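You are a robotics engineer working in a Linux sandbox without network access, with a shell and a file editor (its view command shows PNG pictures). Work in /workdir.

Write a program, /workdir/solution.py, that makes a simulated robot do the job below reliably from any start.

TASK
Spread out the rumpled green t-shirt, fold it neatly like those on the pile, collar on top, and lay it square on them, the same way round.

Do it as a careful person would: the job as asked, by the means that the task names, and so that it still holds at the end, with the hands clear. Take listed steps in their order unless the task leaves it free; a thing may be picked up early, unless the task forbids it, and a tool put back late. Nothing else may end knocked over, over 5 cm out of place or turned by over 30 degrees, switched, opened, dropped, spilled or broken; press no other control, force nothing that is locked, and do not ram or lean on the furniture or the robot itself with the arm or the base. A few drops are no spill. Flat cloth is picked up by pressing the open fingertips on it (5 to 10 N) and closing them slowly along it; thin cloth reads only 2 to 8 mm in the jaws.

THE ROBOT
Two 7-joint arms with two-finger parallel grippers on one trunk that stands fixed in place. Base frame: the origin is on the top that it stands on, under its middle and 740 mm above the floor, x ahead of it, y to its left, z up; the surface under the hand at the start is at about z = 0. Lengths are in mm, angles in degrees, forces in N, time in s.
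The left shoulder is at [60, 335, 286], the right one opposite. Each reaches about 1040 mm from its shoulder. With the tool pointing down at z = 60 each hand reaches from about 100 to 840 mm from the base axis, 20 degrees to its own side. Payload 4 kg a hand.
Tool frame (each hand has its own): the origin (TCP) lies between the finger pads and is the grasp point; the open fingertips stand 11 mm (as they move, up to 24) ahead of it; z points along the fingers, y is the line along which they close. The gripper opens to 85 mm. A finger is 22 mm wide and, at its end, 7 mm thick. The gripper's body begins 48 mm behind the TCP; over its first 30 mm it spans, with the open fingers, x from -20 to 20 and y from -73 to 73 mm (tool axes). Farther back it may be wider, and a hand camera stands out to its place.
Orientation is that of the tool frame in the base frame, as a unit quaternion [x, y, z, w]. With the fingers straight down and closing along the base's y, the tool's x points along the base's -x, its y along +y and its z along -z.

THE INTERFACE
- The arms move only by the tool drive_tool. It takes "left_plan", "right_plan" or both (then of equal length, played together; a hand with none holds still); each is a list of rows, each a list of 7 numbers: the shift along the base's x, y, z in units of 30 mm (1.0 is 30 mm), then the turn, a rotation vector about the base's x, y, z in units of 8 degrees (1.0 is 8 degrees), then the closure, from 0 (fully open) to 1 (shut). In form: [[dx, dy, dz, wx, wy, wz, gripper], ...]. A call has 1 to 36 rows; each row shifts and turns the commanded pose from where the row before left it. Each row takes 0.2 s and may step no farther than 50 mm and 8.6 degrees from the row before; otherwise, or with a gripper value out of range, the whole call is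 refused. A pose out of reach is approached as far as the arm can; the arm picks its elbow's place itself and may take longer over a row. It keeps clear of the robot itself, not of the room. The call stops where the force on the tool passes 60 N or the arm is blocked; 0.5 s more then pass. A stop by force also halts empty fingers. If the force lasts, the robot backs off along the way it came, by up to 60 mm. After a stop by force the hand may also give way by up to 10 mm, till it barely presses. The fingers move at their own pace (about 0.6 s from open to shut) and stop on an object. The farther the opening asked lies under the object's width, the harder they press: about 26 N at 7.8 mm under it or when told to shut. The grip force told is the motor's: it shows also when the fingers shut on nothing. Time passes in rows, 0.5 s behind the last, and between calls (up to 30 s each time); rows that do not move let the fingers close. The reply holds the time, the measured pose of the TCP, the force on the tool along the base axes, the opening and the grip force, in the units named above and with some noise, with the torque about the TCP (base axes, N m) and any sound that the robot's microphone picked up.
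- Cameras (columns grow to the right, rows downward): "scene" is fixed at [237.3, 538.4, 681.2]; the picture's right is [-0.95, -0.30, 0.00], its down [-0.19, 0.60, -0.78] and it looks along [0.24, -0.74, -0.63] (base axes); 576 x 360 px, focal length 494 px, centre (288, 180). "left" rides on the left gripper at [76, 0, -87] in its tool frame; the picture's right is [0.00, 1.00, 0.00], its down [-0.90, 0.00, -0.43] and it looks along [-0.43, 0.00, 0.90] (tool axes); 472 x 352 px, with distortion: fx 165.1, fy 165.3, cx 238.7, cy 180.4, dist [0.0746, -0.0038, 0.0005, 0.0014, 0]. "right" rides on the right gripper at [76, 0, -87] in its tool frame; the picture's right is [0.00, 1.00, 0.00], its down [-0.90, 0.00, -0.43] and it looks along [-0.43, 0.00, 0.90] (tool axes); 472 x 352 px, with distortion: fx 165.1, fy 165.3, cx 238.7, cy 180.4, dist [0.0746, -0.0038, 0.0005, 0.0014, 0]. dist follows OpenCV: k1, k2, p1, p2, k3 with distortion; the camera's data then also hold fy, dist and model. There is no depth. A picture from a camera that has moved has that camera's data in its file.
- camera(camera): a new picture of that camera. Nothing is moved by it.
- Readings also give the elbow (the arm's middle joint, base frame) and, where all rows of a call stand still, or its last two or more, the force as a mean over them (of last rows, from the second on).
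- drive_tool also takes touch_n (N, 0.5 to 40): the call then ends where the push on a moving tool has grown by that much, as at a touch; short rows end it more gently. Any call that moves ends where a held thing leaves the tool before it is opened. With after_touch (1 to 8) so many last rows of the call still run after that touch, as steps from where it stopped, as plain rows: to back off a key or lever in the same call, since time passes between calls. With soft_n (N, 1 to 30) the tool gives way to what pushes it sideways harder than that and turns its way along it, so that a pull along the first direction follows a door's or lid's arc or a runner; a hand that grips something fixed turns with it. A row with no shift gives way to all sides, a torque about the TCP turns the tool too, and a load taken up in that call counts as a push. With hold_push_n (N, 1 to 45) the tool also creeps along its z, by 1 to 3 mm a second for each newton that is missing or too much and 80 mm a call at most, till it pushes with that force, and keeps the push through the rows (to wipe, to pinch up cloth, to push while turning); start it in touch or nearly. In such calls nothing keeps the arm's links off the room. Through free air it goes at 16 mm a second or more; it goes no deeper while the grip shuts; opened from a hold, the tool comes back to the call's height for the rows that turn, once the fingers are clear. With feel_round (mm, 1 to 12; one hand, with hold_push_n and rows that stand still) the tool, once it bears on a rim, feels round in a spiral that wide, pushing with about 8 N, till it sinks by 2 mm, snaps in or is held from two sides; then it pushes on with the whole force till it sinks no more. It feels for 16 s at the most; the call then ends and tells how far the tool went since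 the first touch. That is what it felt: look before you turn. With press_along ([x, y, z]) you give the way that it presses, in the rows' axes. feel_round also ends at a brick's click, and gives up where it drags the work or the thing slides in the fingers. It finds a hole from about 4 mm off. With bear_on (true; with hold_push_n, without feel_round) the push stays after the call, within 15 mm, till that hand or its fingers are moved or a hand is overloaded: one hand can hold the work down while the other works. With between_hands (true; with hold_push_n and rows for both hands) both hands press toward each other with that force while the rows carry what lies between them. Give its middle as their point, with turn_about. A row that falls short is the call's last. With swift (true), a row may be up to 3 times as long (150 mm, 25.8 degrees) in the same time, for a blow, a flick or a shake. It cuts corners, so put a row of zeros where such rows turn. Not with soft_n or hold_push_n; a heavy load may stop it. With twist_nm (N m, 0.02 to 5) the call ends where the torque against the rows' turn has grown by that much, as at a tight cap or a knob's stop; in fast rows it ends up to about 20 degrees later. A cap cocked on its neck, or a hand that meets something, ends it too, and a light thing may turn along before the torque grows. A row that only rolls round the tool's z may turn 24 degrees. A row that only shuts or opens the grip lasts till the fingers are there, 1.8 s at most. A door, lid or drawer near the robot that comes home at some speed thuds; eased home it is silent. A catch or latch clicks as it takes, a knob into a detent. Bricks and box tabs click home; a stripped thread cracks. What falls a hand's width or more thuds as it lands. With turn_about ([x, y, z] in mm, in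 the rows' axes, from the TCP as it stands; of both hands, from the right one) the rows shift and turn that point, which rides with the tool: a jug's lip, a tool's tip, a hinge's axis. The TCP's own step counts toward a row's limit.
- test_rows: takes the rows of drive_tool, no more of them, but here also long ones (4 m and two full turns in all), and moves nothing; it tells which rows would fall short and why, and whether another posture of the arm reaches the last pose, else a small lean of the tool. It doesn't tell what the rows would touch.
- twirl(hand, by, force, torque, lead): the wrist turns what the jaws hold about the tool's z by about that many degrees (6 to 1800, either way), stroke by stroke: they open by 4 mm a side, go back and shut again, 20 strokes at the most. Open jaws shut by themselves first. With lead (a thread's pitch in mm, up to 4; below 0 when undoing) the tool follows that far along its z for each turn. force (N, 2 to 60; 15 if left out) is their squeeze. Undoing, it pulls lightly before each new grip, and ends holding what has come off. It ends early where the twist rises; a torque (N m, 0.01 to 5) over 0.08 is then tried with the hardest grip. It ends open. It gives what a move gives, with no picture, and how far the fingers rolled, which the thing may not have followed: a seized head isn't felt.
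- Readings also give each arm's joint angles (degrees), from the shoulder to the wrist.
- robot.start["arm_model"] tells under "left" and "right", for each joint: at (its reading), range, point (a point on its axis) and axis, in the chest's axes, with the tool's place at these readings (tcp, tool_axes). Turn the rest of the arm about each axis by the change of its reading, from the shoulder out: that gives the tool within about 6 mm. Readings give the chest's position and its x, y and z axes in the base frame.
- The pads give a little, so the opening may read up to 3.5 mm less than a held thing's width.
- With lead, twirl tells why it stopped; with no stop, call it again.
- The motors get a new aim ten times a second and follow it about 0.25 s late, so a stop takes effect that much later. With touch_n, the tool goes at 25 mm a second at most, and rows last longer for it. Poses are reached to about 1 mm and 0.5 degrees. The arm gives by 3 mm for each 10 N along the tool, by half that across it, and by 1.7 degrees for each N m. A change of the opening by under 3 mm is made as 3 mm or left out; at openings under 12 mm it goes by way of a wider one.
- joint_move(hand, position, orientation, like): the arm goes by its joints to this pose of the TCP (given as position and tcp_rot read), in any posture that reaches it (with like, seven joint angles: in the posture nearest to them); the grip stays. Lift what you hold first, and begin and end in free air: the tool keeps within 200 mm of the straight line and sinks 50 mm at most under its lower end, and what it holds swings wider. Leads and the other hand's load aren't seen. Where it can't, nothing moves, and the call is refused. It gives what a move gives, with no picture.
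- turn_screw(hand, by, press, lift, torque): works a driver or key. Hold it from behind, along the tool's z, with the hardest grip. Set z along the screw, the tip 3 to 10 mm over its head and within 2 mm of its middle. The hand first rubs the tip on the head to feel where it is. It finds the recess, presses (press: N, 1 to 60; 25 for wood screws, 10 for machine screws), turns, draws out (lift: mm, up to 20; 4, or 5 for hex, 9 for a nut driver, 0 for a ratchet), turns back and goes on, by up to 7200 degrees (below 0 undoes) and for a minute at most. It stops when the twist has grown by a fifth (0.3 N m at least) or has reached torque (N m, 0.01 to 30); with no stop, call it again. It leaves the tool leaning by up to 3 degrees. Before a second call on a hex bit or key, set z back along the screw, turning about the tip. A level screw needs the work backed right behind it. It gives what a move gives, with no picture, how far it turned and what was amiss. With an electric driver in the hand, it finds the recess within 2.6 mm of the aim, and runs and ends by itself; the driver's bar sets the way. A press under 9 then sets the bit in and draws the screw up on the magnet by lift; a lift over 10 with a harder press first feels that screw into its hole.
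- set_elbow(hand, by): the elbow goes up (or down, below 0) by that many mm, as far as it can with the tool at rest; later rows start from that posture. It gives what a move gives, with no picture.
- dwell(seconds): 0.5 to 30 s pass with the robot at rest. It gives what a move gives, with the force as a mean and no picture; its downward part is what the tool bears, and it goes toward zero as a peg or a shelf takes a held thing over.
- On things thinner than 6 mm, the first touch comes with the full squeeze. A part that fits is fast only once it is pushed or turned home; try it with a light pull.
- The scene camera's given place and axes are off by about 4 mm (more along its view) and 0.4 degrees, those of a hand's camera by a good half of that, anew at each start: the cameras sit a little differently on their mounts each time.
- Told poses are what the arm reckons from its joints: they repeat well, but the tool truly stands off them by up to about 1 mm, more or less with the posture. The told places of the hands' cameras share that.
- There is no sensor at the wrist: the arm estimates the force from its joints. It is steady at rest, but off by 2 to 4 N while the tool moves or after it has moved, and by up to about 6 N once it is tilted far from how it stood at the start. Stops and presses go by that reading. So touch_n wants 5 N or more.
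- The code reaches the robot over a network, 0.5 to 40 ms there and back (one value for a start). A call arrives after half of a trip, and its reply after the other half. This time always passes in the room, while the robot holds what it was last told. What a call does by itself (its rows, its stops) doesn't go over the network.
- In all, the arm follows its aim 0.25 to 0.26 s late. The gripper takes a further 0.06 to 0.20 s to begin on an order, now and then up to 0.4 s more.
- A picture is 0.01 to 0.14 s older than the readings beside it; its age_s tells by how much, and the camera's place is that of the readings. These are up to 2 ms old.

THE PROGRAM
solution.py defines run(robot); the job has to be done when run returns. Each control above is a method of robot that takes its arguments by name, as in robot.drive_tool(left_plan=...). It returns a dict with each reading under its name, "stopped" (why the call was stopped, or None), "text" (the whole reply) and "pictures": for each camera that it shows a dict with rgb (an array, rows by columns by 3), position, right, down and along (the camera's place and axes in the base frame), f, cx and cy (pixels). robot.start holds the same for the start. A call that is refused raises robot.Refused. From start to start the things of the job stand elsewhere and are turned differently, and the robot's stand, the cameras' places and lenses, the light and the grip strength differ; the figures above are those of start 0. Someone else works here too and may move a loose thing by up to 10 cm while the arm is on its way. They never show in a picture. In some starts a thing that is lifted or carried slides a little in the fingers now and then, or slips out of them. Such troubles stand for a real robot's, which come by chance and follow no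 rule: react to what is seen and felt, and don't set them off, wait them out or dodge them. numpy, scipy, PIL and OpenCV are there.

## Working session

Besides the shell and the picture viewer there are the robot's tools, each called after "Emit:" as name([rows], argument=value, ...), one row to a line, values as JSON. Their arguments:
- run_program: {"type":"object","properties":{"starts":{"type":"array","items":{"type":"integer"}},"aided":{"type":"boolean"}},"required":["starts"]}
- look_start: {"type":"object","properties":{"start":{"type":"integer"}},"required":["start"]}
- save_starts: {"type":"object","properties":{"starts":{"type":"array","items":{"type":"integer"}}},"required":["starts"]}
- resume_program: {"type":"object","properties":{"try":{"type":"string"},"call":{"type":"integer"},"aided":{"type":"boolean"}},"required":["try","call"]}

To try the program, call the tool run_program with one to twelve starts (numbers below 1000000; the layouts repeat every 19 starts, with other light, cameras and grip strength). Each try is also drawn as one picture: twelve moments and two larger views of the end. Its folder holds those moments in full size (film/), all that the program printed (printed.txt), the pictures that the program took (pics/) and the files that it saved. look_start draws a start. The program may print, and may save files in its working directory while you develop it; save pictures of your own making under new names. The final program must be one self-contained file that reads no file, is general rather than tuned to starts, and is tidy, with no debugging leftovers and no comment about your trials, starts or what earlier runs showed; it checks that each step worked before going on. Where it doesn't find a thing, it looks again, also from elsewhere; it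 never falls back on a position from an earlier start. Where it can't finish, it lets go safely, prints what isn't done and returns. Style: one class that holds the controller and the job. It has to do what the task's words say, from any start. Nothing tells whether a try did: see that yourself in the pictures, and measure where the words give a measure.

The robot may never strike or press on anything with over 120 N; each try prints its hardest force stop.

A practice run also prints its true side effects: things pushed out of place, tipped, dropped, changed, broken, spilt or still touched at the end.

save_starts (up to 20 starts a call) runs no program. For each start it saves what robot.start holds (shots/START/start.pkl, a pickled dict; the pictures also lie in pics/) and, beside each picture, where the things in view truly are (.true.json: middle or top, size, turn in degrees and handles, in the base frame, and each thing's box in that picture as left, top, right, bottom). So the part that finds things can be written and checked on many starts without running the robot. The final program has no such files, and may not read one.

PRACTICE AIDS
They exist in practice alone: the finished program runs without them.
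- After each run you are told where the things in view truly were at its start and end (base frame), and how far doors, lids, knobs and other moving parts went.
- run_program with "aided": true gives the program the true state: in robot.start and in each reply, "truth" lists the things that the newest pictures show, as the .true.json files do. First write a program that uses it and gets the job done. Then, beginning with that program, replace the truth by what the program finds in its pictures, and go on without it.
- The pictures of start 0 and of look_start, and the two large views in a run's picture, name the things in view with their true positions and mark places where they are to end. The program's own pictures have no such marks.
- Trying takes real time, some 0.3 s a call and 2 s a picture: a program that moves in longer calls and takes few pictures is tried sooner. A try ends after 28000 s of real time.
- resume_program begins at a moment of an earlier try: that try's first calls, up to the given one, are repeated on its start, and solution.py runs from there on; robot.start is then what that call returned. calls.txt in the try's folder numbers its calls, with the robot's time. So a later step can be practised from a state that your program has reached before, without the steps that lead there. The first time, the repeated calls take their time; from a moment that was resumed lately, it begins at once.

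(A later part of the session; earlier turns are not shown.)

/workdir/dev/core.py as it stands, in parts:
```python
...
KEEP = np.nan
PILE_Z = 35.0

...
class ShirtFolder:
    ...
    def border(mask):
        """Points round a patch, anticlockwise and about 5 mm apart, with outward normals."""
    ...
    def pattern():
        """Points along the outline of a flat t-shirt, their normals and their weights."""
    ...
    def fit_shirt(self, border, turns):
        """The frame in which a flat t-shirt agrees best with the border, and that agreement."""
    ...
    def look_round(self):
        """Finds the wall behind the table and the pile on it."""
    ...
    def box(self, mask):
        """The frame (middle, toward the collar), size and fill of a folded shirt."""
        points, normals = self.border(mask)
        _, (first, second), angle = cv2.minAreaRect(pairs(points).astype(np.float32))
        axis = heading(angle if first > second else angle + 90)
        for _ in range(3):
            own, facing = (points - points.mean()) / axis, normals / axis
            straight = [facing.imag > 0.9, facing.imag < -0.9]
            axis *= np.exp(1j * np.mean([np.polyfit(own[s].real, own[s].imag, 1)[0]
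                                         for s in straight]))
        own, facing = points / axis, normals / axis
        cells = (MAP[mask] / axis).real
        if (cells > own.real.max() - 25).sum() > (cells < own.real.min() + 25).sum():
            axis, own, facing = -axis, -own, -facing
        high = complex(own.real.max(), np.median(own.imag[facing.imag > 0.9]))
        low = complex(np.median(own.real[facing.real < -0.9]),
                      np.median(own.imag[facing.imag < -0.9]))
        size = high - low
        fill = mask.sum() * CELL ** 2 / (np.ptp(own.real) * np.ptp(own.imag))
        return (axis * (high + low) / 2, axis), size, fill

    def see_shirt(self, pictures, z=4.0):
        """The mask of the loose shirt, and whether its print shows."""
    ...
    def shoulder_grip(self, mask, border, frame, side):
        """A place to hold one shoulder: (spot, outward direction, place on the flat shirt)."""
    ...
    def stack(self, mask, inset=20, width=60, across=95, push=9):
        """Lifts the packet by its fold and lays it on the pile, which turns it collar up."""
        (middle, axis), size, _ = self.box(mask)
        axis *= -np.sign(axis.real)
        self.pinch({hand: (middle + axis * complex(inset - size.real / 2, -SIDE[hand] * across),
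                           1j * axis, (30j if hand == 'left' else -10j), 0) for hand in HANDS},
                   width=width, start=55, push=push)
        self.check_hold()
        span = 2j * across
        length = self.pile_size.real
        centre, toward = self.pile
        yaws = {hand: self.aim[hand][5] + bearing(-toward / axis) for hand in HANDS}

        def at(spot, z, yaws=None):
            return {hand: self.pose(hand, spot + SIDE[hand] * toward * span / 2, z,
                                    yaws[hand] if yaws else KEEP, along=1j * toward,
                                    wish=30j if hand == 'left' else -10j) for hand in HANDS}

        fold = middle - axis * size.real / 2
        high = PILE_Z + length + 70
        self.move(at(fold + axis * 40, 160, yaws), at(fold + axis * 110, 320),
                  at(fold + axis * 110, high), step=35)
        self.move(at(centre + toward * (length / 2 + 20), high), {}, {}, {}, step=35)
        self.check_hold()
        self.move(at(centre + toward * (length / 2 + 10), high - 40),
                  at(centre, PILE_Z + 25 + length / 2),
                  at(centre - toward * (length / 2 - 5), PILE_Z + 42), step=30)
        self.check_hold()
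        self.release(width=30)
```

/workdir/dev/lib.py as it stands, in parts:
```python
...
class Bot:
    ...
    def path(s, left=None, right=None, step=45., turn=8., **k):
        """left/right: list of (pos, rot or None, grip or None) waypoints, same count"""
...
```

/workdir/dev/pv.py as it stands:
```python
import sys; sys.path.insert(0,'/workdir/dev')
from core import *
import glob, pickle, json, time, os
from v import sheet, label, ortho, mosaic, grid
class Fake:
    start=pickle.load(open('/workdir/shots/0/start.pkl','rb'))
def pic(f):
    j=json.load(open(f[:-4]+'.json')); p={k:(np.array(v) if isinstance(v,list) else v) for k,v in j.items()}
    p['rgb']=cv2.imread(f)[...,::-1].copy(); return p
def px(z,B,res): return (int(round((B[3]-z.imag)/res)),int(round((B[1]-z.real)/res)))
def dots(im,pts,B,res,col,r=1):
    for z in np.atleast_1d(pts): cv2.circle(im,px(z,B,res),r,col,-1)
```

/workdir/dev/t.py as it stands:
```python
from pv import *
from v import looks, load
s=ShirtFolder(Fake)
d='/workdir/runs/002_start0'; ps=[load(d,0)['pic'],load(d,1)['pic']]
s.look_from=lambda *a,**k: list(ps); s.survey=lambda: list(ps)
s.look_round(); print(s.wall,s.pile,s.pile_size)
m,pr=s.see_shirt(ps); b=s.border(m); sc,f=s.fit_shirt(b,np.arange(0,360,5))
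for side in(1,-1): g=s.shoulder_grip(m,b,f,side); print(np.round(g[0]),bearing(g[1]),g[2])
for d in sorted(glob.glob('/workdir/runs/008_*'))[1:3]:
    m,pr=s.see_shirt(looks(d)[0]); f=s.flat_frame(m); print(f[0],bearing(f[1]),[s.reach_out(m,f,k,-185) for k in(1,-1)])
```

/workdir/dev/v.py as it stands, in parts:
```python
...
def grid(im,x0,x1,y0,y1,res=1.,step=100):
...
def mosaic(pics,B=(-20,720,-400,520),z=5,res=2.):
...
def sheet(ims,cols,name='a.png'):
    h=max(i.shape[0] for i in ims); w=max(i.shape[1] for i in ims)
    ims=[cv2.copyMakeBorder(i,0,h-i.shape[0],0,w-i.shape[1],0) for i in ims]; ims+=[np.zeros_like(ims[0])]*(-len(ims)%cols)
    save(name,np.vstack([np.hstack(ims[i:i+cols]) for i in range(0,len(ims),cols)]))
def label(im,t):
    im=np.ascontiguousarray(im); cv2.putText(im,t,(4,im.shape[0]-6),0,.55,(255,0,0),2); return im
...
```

```bash
cd /workdir/dev; python3 - <<'E'
s=open('core.py').read()
s=s.replace("""        high = complex(own.real.max(), np.median(own.imag[facing.imag > 0.9]))
        low = complex(np.median(own.real[facing.real < -0.9]),
                      np.median(own.imag[facing.imag < -0.9]))
""","""        high = complex(own.real.max(), np.percentile(own.imag, 97))
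        low = complex(np.percentile(own.real, 3), np.percentile(own.imag, 3))
""").replace("axis, own, facing = -axis, -own, -facing","axis, own = -axis, -own").replace("own, facing = points / axis, normals / axis\n        cells","own = points / axis\n        cells").replace("PILE_Z = 35.0","PILE_Z = 28.0").replace("high = PILE_Z + length + 70","high = PILE_Z + length + 80").replace("PILE_Z + 42","PILE_Z + 50").replace("PILE_Z + 25 + length","PILE_Z + 32 + length")
open('core.py','w').write(s)
E
python3 t.py | head -1
```

```text
694.0 (np.complex128(341.67720238087264-491.5604918949972j), np.complex128(0.9990436360288008+0.04372428741961313j)) (351.95307816600257+277.3609698080769j)
```

Emit:
run_program(starts=[0,1,2,3,4,5,6,7,9,11,12,16], aided=true)

```text
start 0: the program ran to its end; ended at 75 s after 29 calls; force stops 0; side effects: none; picture: runs/009_start0/film.png
truly, at the start (base frame, mm): green t-shirt middle [368.0, 57.0, 9.0], its own corners (two of the hem, then the upper outer ends) [[257.0, -39.0, 10.0], [419.0, -54.0, 38.0], [339.0, -225.0, 1.0], [268.0, 67.0, 7.0]], the middle of its top edge [598.0, 60.0, 2.0], 39% lying open; folded green t-shirt middle [345.0, -491.0, 29.0], turned -89.0 degrees; folded green t-shirt middle [363.0, -498.0, 9.0], turned -91.0 degrees
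truly, at the end (base frame, mm): green t-shirt middle [378.0, 50.0, 9.0], its own corners (two of the hem, then the upper outer ends) [[678.0, 248.0, 2.0], [653.0, -175.0, 3.0], [261.0, 16.0, 11.0], [272.0, 263.0, 2.0]], the middle of its top edge [92.0, 49.0, 2.0], 64% lying open
variant 5
wall 700.0 (343-493j) 1.4 (355+278j)
 p z30 w3.1 z28 w7.5lay t36 open 0.78 top 46.0 
 p z29 w5.1untuck t51 open 0.77 top 45.0 
 p z29 w4.1 z28 w4.8[]
SETBACK stopped in row 7 (left hand): the arm was blocked (arm near the other arm); the commanded pose is now the measured one 75.4

start 1: the program crashed; ended at 37 s after 15 calls; force stops 0; side effects: none; picture: runs/009_start1/film.png
truly, at the start (base frame, mm): green t-shirt middle [357.0, -19.0, 9.0], its own corners (two of the hem, then the upper outer ends) [[294.0, -151.0, 10.0], [449.0, -99.0, 38.0], [445.0, -288.0, 1.0], [262.0, -50.0, 7.0]], the middle of its top edge [566.0, 78.0, 2.0], 39% lying open; folded green t-shirt middle [395.0, -491.0, 29.0], turned -89.0 degrees; folded green t-shirt middle [413.0, -498.0, 9.0], turned -91.0 degrees
truly, at the end (base frame, mm): green t-shirt middle [295.0, 83.0, 16.0], its own corners (two of the hem, then the upper outer ends) [[515.0, -97.0, 2.0], [249.0, -200.0, 2.0], [427.0, 194.0, 1.0], [232.0, 106.0, 1.0]], the middle of its top edge [211.0, 100.0, 20.0], 40% lying open
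variant 3
wall 748.0 (390-491j) 1.3 (353+278j)
 p z30 w6.8 z28 w4.4lay t37 open 0.4 top 58.0 
  return _methods._mean(a, axis=axis, dtype=dtype,
  ret = ret.dtype.type(ret / rcount)
/workdir/dev/core.py:49: RuntimeWarning: invalid value encountered in scalar divide
  return vector / np.maximum(np.abs(vector), 1e-9)
/workdir/dev/core.py:49: RuntimeWarning: invalid value encountered in divide
  return vector / np.maximum(np.abs(vector), 1e-9)
Traceback (most recent call last):
  File "solution.py", line 12, in run
    s.untuck(m,f,sides,**U[k%6]); m,_=s.see_shirt(s.survey()); s.tr('untuck'); f=s.flat_frame(m)
    ~~~~~~~~^^^^^^^^^^^^^^^^^^^^
  File "/workdir/dev/core.py", line 473, in untuck
    self.pinch(grips)
    ~~~~~~~~~~^^^^^^^
  File "/workdir/dev/dbg.py", line 17, in pinch
    super().pinch(grips,**k); print(' p',*[f"z{s.reading[h+'_position'][2]:.0f} w{s.reading[h+'_width']}" for h in grips],end='')
    ~~~~~~~~~~~~~^^^^^^^^^^^
  File "/workdir/dev/core.py", line 175, in pinch
    yaw = bearing(pleat) + 180 * round((middle - bearing(pleat)) / 180)
                                 ~~~~~^^^^^^^^^^^^^^^^^^^^^^^^^^^^^^^^^
ValueError: cannot convert float NaN to integer

start 2: the program ran to its end; ended at 71 s after 29 calls; force stops 0; side effects: none; picture: runs/009_start2/film.png
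truly, at the start (base frame, mm): green t-shirt middle [388.0, 4.0, 9.0], its own corners (two of the hem, then the upper outer ends) [[342.0, -135.0, 10.0], [489.0, -65.0, 38.0], [507.0, -253.0, 1.0], [298.0, -38.0, 7.0]], the middle of its top edge [585.0, 124.0, 2.0], 39% lying open; folded green t-shirt middle [395.0, -491.0, 29.0], turned -89.0 degrees; folded green t-shirt middle [413.0, -498.0, 9.0], turned -91.0 degrees
truly, at the end (base frame, mm): green t-shirt middle [376.0, 5.0, 9.0], its own corners (two of the hem, then the upper outer ends) [[718.0, 221.0, 2.0], [641.0, -139.0, 13.0], [292.0, -94.0, 35.0], [270.0, 267.0, 1.0]], the middle of its top edge [108.0, -32.0, 2.0], 69% lying open
variant 1
wall 752.0 (394-495j) 1.2 (354+280j)
 p z30 w3.5 z28 w3.5lay t33 open 0.85 top 37.0 
 p z28 w4.0untuck t48 open 0.78 top 40.0 
 p z28 w3.2 z31 w2.4[]
SETBACK stopped in row 6 (left hand): the arm was blocked (hand on the other arm); the commanded pose is now the measured one 70.6

start 3: the program ran to its end; ended at 51 s after 20 calls; force stops 0; side effects: show tee is still touched; picture: runs/009_start3/film.png
truly, at the start (base frame, mm): green t-shirt middle [306.0, -22.0, 9.0], its own corners (two of the hem, then the upper outer ends) [[229.0, -146.0, 10.0], [388.0, -112.0, 38.0], [363.0, -299.0, 1.0], [209.0, -42.0, 7.0]], the middle of its top edge [525.0, 50.0, 2.0], 39% lying open; folded green t-shirt middle [345.0, -541.0, 29.0], turned -89.0 degrees; folded green t-shirt middle [363.0, -548.0, 9.0], turned -91.0 degrees
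truly, at the end (base frame, mm): green t-shirt middle [307.0, 51.0, 15.0], its own corners (two of the hem, then the upper outer ends) [[517.0, -133.0, 5.0], [252.0, -218.0, 2.0], [432.0, 108.0, 18.0], [312.0, 225.0, 1.0]], the middle of its top edge [201.0, 70.0, 17.0], 41% lying open; folded green t-shirt middle [345.0, -541.0, 29.0], turned -89.0 degrees; folded green t-shirt middle [363.0, -548.0, 9.0], turned -91.0 degrees
variant 11
wall 698.0 (339-536j) 1.3 (355+277j)
 p z30 w5.9 z29 w2.7lay t39 open 0.42 top 70.0 
 p z27 w1.1 z30 w3.2['left hand : row 3 (row 3: the arm would meet the other arm; short by 8.0 mm and 6.0 degrees)', 'right hand : row 3 (row 3: the arm would meet the other arm; short by 5.0 mm and 4.0 degrees)']
SETBACK the left hand fell short of [412. 112.  33. -10. -45.  78.] 51.2

start 4: the program crashed; ended at 35 s after 15 calls; force stops 0; side effects: none; picture: runs/009_start4/film.png
truly, at the start (base frame, mm): green t-shirt middle [353.0, 100.0, 9.0], its own corners (two of the hem, then the upper outer ends) [[284.0, -29.0, 10.0], [441.0, 16.0, 38.0], [427.0, -173.0, 1.0], [257.0, 73.0, 7.0]], the middle of its top edge [567.0, 186.0, 2.0], 39% lying open; folded green t-shirt middle [395.0, -391.0, 29.0], turned -89.0 degrees; folded green t-shirt middle [413.0, -398.0, 9.0], turned -91.0 degrees
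truly, at the end (base frame, mm): green t-shirt middle [306.0, 23.0, 11.0], its own corners (two of the hem, then the upper outer ends) [[516.0, -85.0, 2.0], [250.0, -172.0, 2.0], [225.0, -244.0, 25.0], [312.0, 261.0, 1.0]], the middle of its top edge [120.0, 82.0, 2.0], 51% lying open
variant 8
wall 746.0 (390-394j) 1.1 (352+282j)
 p z30 w3.9 z27 w3.7lay t35 open 0.51 top 45.0 
  return _methods._mean(a, axis=axis, dtype=dtype,
  ret = ret.dtype.type(ret / rcount)
/workdir/dev/core.py:49: RuntimeWarning: invalid value encountered in scalar divide
  return vector / np.maximum(np.abs(vector), 1e-9)
/workdir/dev/core.py:49: RuntimeWarning: invalid value encountered in divide
  return vector / np.maximum(np.abs(vector), 1e-9)
Traceback (most recent call last):
  File "solution.py", line 12, in run
    s.untuck(m,f,sides,**U[k%6]); m,_=s.see_shirt(s.survey()); s.tr('untuck'); f=s.flat_frame(m)
    ~~~~~~~~^^^^^^^^^^^^^^^^^^^^
  File "/workdir/dev/core.py", line 473, in untuck
    self.pinch(grips)
    ~~~~~~~~~~^^^^^^^
  File "/workdir/dev/dbg.py", line 17, in pinch
    super().pinch(grips,**k); print(' p',*[f"z{s.reading[h+'_position'][2]:.0f} w{s.reading[h+'_width']}" for h in grips],end='')
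    ~~~~~~~~~~~~~^^^^^^^^^^^
  File "/workdir/dev/core.py", line 175, in pinch
    yaw = bearing(pleat) + 180 * round((middle - bearing(pleat)) / 180)
                                 ~~~~~^^^^^^^^^^^^^^^^^^^^^^^^^^^^^^^^^
ValueError: cannot convert float NaN to integer

start 5: the program crashed; ended at 50 s after 22 calls; force stops 0; side effects: none; picture: runs/009_start5/film.png
truly, at the start (base frame, mm): green t-shirt middle [390.0, -33.0, 9.0], its own corners (two of the hem, then the upper outer ends) [[303.0, -150.0, 10.0], [465.0, -130.0, 38.0], [423.0, -314.0, 1.0], [291.0, -45.0, 7.0]], the middle of its top edge [615.0, 19.0, 2.0], 39% lying open; folded green t-shirt middle [395.0, -541.0, 29.0], turned -89.0 degrees; folded green t-shirt middle [413.0, -548.0, 9.0], turned -91.0 degrees
truly, at the end (base frame, mm): green t-shirt middle [299.0, 25.0, 13.0], its own corners (two of the hem, then the upper outer ends) [[479.0, -98.0, 2.0], [237.0, -113.0, 2.0], [182.0, -250.0, 20.0], [304.0, 232.0, 37.0]], the middle of its top edge [129.0, 93.0, 4.0], 49% lying open
variant 6
wall 748.0 (389-541j) 1.6 (356+280j)
 p z30 w3.6 z28 w4.0lay t33 open 0.52 top 46.0 
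 p z29 w4.0untuck t50 open 0.49 top 56.0 
  return _methods._mean(a, axis=axis, dtype=dtype,
  ret = ret.dtype.type(ret / rcount)
/workdir/dev/core.py:49: RuntimeWarning: invalid value encountered in scalar divide
  return vector / np.maximum(np.abs(vector), 1e-9)
/workdir/dev/core.py:491: RuntimeWarning: invalid value encountered in divide
  cells = (MAP[mask] - origin) / axis
Traceback (most recent call last):
  File "solution.py", line 13, in run
    for d in(1,-1): s.fold_side(m,f,d)
                    ~~~~~~~~~~~^^^^^^^
  File "/workdir/dev/core.py", line 496, in fold_side
    own = {near: sleeve[np.argmax(side * sleeve.imag)],
                        ~~~~~~~~~^^^^^^^^^^^^^^^^^^^^
ValueError: attempt to get argmax of an empty sequence

start 6: the program ran to its end; ended at 53 s after 20 calls; force stops 0; side effects: show tee is still touched; picture: runs/009_start6/film.png
truly, at the start (base frame, mm): green t-shirt middle [377.0, 4.0, 9.0], its own corners (two of the hem, then the upper outer ends) [[340.0, -137.0, 10.0], [483.0, -58.0, 38.0], [513.0, -244.0, 1.0], [290.0, -44.0, 7.0]], the middle of its top edge [566.0, 137.0, 2.0], 39% lying open
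truly, at the end (base frame, mm): green t-shirt middle [311.0, -33.0, 25.0], its own corners (two of the hem, then the upper outer ends) [[520.0, -141.0, 2.0], [245.0, -210.0, 5.0], [292.0, -276.0, 1.0], [282.0, 243.0, 12.0]], the middle of its top edge [113.0, 35.0, 10.0], 46% lying open; folded green t-shirt middle [395.0, -491.0, 29.0], turned -89.0 degrees; folded green t-shirt middle [413.0, -498.0, 9.0], turned -91.0 degrees
variant 0
wall 746.0 (391-493j) 1.4 (346+273j)
 p z30 w3.9 z28 w3.2lay t39 open 0.5 top 47.0 
 p z30 w3.7 z29 w3.7[]
SETBACK stopped in row 8 (left hand): the arm was blocked (arm near the other arm); the commanded pose is now the measured one 52.5

start 7: the program ran to its end; ended at 66 s after 29 calls; force stops 0; side effects: none; picture: runs/009_start7/film.png
truly, at the start (base frame, mm): green t-shirt middle [379.0, 38.0, 9.0], its own corners (two of the hem, then the upper outer ends) [[282.0, -72.0, 10.0], [445.0, -65.0, 38.0], [388.0, -245.0, 1.0], [279.0, 34.0, 7.0]], the middle of its top edge [607.0, 72.0, 2.0], 39% lying open; folded green t-shirt middle [395.0, -491.0, 29.0], turned -89.0 degrees; folded green t-shirt middle [413.0, -498.0, 9.0], turned -91.0 degrees
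truly, at the end (base frame, mm): green t-shirt middle [382.0, 39.0, 8.0], its own corners (two of the hem, then the upper outer ends) [[727.0, 240.0, 8.0], [685.0, -138.0, 17.0], [237.0, 22.0, 19.0], [328.0, 272.0, 9.0]], the middle of its top edge [86.0, 30.0, 3.0], 68% lying open
variant 2
wall 748.0 (391-493j) 1.5 (355+281j)
 p z30 w3.3 z28 w3.3lay t34 open 0.84 top 32.0 
 p z28 w3.3untuck t48 open 0.81 top 34.0 
 p z28 w4.0 z28 w2.0[]
SETBACK stopped in row 7 (left hand): the arm was blocked (hand on the other arm); the commanded pose is now the measured one 65.9

start 9: the program crashed; ended at 38 s after 15 calls; force stops 0; side effects: none; picture: runs/009_start9/film.png
truly, at the start (base frame, mm): green t-shirt middle [406.0, 117.0, 9.0], its own corners (two of the hem, then the upper outer ends) [[323.0, -4.0, 10.0], [484.0, 23.0, 38.0], [450.0, -163.0, 1.0], [307.0, 101.0, 7.0]], the middle of its top edge [628.0, 178.0, 2.0], 39% lying open; folded green t-shirt middle [395.0, -391.0, 29.0], turned -89.0 degrees
truly, at the end (base frame, mm): green t-shirt middle [310.0, 15.0, 12.0], its own corners (two of the hem, then the upper outer ends) [[490.0, -107.0, 2.0], [249.0, -145.0, 2.0], [272.0, -209.0, 16.0], [338.0, 296.0, 8.0]], the middle of its top edge [120.0, 80.0, 2.0], 49% lying open
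variant 7
wall 748.0 (387-389j) 1.2 (356+284j)
 p z29 w3.9 z27 w3.6lay t38 open 0.49 top 47.0 
  return _methods._mean(a, axis=axis, dtype=dtype,
  ret = ret.dtype.type(ret / rcount)
/workdir/dev/core.py:49: RuntimeWarning: invalid value encountered in scalar divide
  return vector / np.maximum(np.abs(vector), 1e-9)
/workdir/dev/core.py:49: RuntimeWarning: invalid value encountered in divide
  return vector / np.maximum(np.abs(vector), 1e-9)
Traceback (most recent call last):
  File "solution.py", line 12, in run
    s.untuck(m,f,sides,**U[k%6]); m,_=s.see_shirt(s.survey()); s.tr('untuck'); f=s.flat_frame(m)
    ~~~~~~~~^^^^^^^^^^^^^^^^^^^^
  File "/workdir/dev/core.py", line 473, in untuck
    self.pinch(grips)
    ~~~~~~~~~~^^^^^^^
  File "/workdir/dev/dbg.py", line 17, in pinch
    super().pinch(grips,**k); print(' p',*[f"z{s.reading[h+'_position'][2]:.0f} w{s.reading[h+'_width']}" for h in grips],end='')
    ~~~~~~~~~~~~~^^^^^^^^^^^
  File "/workdir/dev/core.py", line 175, in pinch
    yaw = bearing(pleat) + 180 * round((middle - bearing(pleat)) / 180)
                                 ~~~~~^^^^^^^^^^^^^^^^^^^^^^^^^^^^^^^^^
ValueError: cannot convert float NaN to integer

start 11: the program ran to its end; ended at 25 s after 11 calls; force stops 0; side effects: show tee is still touched; picture: runs/009_start11/film.png
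truly, at the start (base frame, mm): green t-shirt middle [410.0, 139.0, 9.0], its own corners (two of the hem, then the upper outer ends) [[324.0, 20.0, 10.0], [486.0, 44.0, 38.0], [448.0, -141.0, 1.0], [311.0, 125.0, 7.0]], the middle of its top edge [633.0, 197.0, 2.0], 39% lying open
truly, at the end (base frame, mm): green t-shirt middle [420.0, 134.0, 15.0], its own corners (two of the hem, then the upper outer ends) [[334.0, 14.0, 10.0], [494.0, 36.0, 35.0], [464.0, -141.0, 1.0], [334.0, 118.0, 5.0]], the middle of its top edge [627.0, 183.0, 29.0], 36% lying open; folded green t-shirt middle [395.0, -391.0, 29.0], turned -89.0 degrees; folded green t-shirt middle [413.0, -398.0, 9.0], turned -91.0 degrees
variant 4
wall 750.0 (390-396j) 1.1 (351+280j)
 p z30 w4.1 z28 w8.7[]
SETBACK stopped in row 3 (right hand): the held thing left the tool; the commanded pose is now the measured one 25.0

start 12: the program ran to its end; ended at 53 s after 25 calls; force stops 0; side effects: show tee is still touched; picture: runs/009_start12/film.png
truly, at the start (base frame, mm): green t-shirt middle [434.0, 36.0, 9.0], its own corners (two of the hem, then the upper outer ends) [[335.0, -73.0, 10.0], [499.0, -68.0, 38.0], [440.0, -248.0, 1.0], [335.0, 33.0, 7.0]], the middle of its top edge [663.0, 67.0, 2.0], 39% lying open; folded green t-shirt middle [395.0, -491.0, 29.0], turned -89.0 degrees; folded green t-shirt middle [413.0, -498.0, 9.0], turned -91.0 degrees
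truly, at the end (base frame, mm): green t-shirt middle [302.0, 19.0, 12.0], its own corners (two of the hem, then the upper outer ends) [[494.0, -118.0, 2.0], [237.0, -130.0, 4.0], [168.0, -253.0, 10.0], [274.0, 283.0, 19.0]], the middle of its top edge [115.0, 122.0, 2.0], 52% lying open; folded green t-shirt middle [395.0, -491.0, 29.0], turned -89.0 degrees; folded green t-shirt middle [413.0, -498.0, 9.0], turned -91.0 degrees
variant 10
wall 748.0 (388-493j) 1.4 (353+278j)
 p z30 w3.6 z28 w3.6lay t32 open 0.55 top 45.0 
 p z28 w3.6untuck t48 open 0.52 top 52.0 
[]
SETBACK the left hand fell short of [ 184. -230.   40.    0.    0.  160.] 52.7

start 16: the program ran to its end; ended at 48 s after 20 calls; force stops 0; side effects: show tee is still touched; picture: runs/009_start16/film.png
truly, at the start (base frame, mm): green t-shirt middle [395.0, 64.0, 9.0], its own corners (two of the hem, then the upper outer ends) [[312.0, -57.0, 10.0], [473.0, -30.0, 38.0], [439.0, -216.0, 1.0], [296.0, 48.0, 7.0]], the middle of its top edge [617.0, 126.0, 2.0], 39% lying open; folded green t-shirt middle [345.0, -441.0, 29.0], turned -89.0 degrees; folded green t-shirt middle [363.0, -448.0, 9.0], turned -91.0 degrees
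truly, at the end (base frame, mm): green t-shirt middle [343.0, 46.0, 47.0], its own corners (two of the hem, then the upper outer ends) [[496.0, -22.0, 6.0], [476.0, -174.0, 3.0], [258.0, -182.0, 155.0], [299.0, 244.0, 40.0]], the middle of its top edge [136.0, 82.0, 2.0], 46% lying open; folded green t-shirt middle [345.0, -441.0, 29.0], turned -89.0 degrees; folded green t-shirt middle [363.0, -448.0, 9.0], turned -91.0 degrees
variant 9
wall 698.0 (340-440j) 1.1 (355+281j)
 p z30 w4.1 z28 w2.4lay t37 open 0.56 top 63.0 
 p z28 w3.2 z30 w4.4[]
SETBACK stopped in row 11 (left hand): the arm was blocked (arm near the other arm); the commanded pose is now the measured one 48.1
```

```bash
cd /workdir/dev; cat >> pv.py <<'E'
def runpics(d):
    """list of (n, [pics]) grouped into consecutive calls"""
    fs=sorted(f for f in glob.glob(d+'/pics/*.png') if 'scene' not in f and not os.path.basename(f).startswith('000')); out=[]
    for f in fs:
        n=int(os.path.basename(f)[:3])
        if out and n==out[-1][0]+1 and len(out[-1][1])==1 and 'right' in f: out[-1][1].append(pic(f))
        else: out.append((n,[pic(f)]))
    return out
def boost(im): return np.clip((im.astype(float)-20)*1.45,0,255).astype(np.uint8)
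def show(run,sel,starts=None,B=(-20,780,-400,500),res=2.8,cols=6,z=5,draw=None):
    ims=[]
    for d in sorted(glob.glob(f'/workdir/runs/{run}_start*'),key=lambda d:int(d.split('start')[1])):
        st=int(d.split('start')[1])
        if starts and st not in starts: continue
        L=runpics(d)
        for i in sel:
            if -len(L)<=i<len(L):
                im=grid(boost(mosaic(L[i][1],B,z=z,res=res)),*B,res,200)
                if draw: draw(im,d,L,i,B,res)
                ims.append(label(im,f's{st} #{i}'))
    sheet(ims,cols)
E
cat > t.py <<'E'
from pv import *
def draw(im,d,L,i,B,res):
    if i!=1: return
    s=ShirtFolder(Fake); s.look_from=lambda *a,**k: list(L[0][1]); s.survey=lambda: list(L[1][1]); ps=s.look_round()
    m,_=s.see_shirt(ps); b=s.border(m); sc,f=s.fit_shirt(b,np.arange(0,360,5)); dots(im,f[0]+f[1]*s.pattern()[0],B,res,(255,0,0),0)
    G=[s.shoulder_grip(m,b,f,side) for side in(1,-1)]
    for g in G: dots(im,g[0],B,res,(255,255,255),3)
    print(d[-7:],round(sc,2),[np.round(g[2]) for g in G])
show('009',[1,2],starts=[0,1,2,3,4,7,11,12],draw=draw,cols=6,res=3.2)
E
python3 t.py
```

```text
_start0 0.4 [np.complex128(-80+150j), np.complex128(-135-246j)]
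_start1 0.41 [np.complex128(-80+150j), np.complex128(-135-246j)]
_start2 0.41 [np.complex128(-80+150j), np.complex128(-135-246j)]
_start3 0.39 [np.complex128(-80+150j), np.complex128(-135-246j)]
_start4 0.39 [np.complex128(-80+150j), np.complex128(-135-246j)]
_start7 0.41 [np.complex128(-80+150j), np.complex128(-135-246j)]
start11 0.41 [np.complex128(-80+150j), np.complex128(-135-246j)]
start12 0.38 [np.complex128(-80+150j), np.complex128(-135-246j)]
```

View /workdir/dev/a.png

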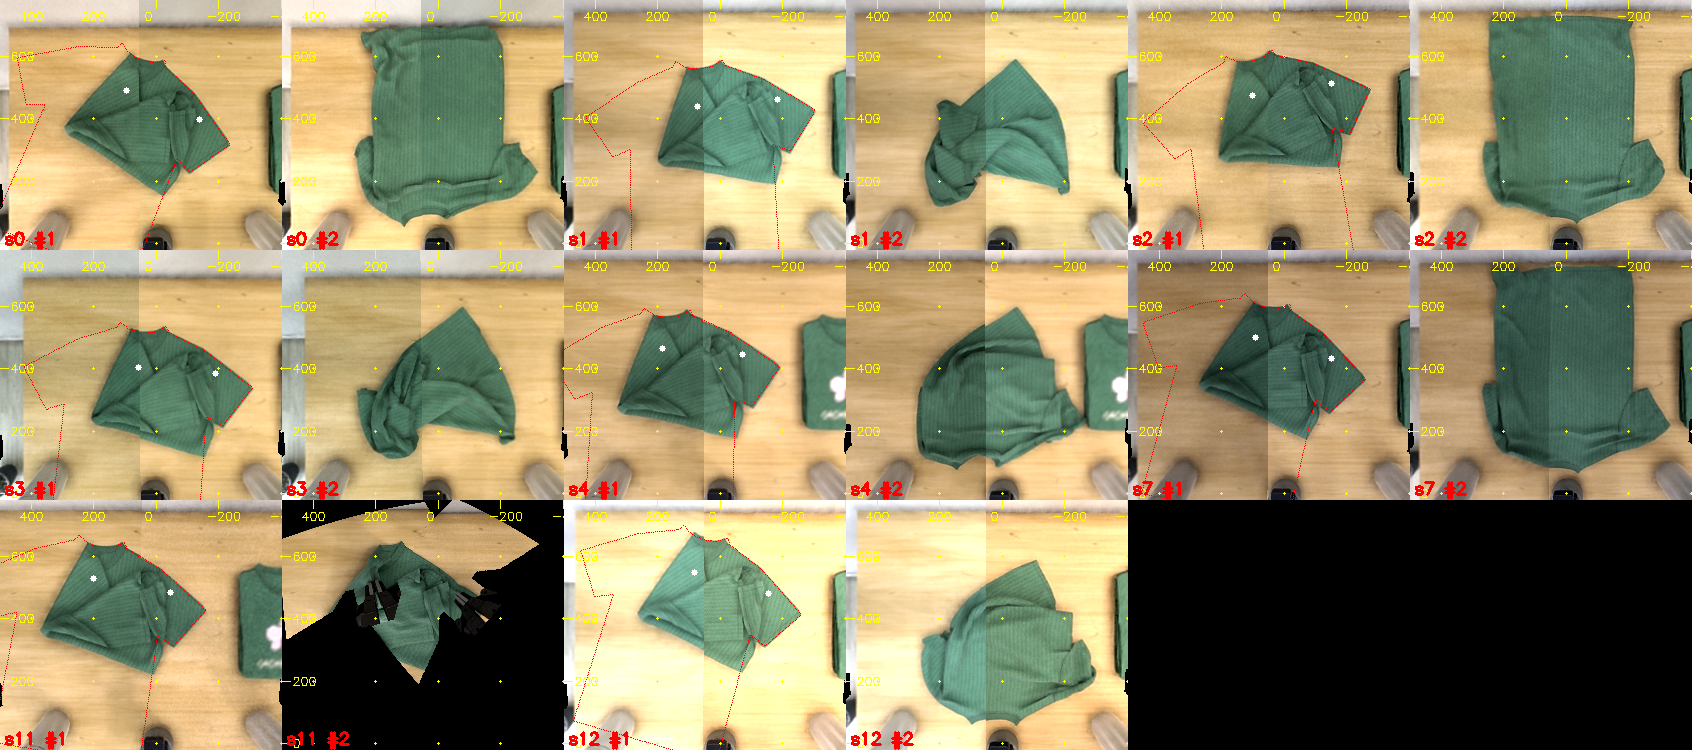

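```bash
cd /workdir/dev; cat > t.py <<'E'
from pv import *
show('009',[2,3],starts=[0,2,7],cols=3,res=1.7,B=(20,780,-380,420))
E
python3 t.py
```

```text
(no output)
```

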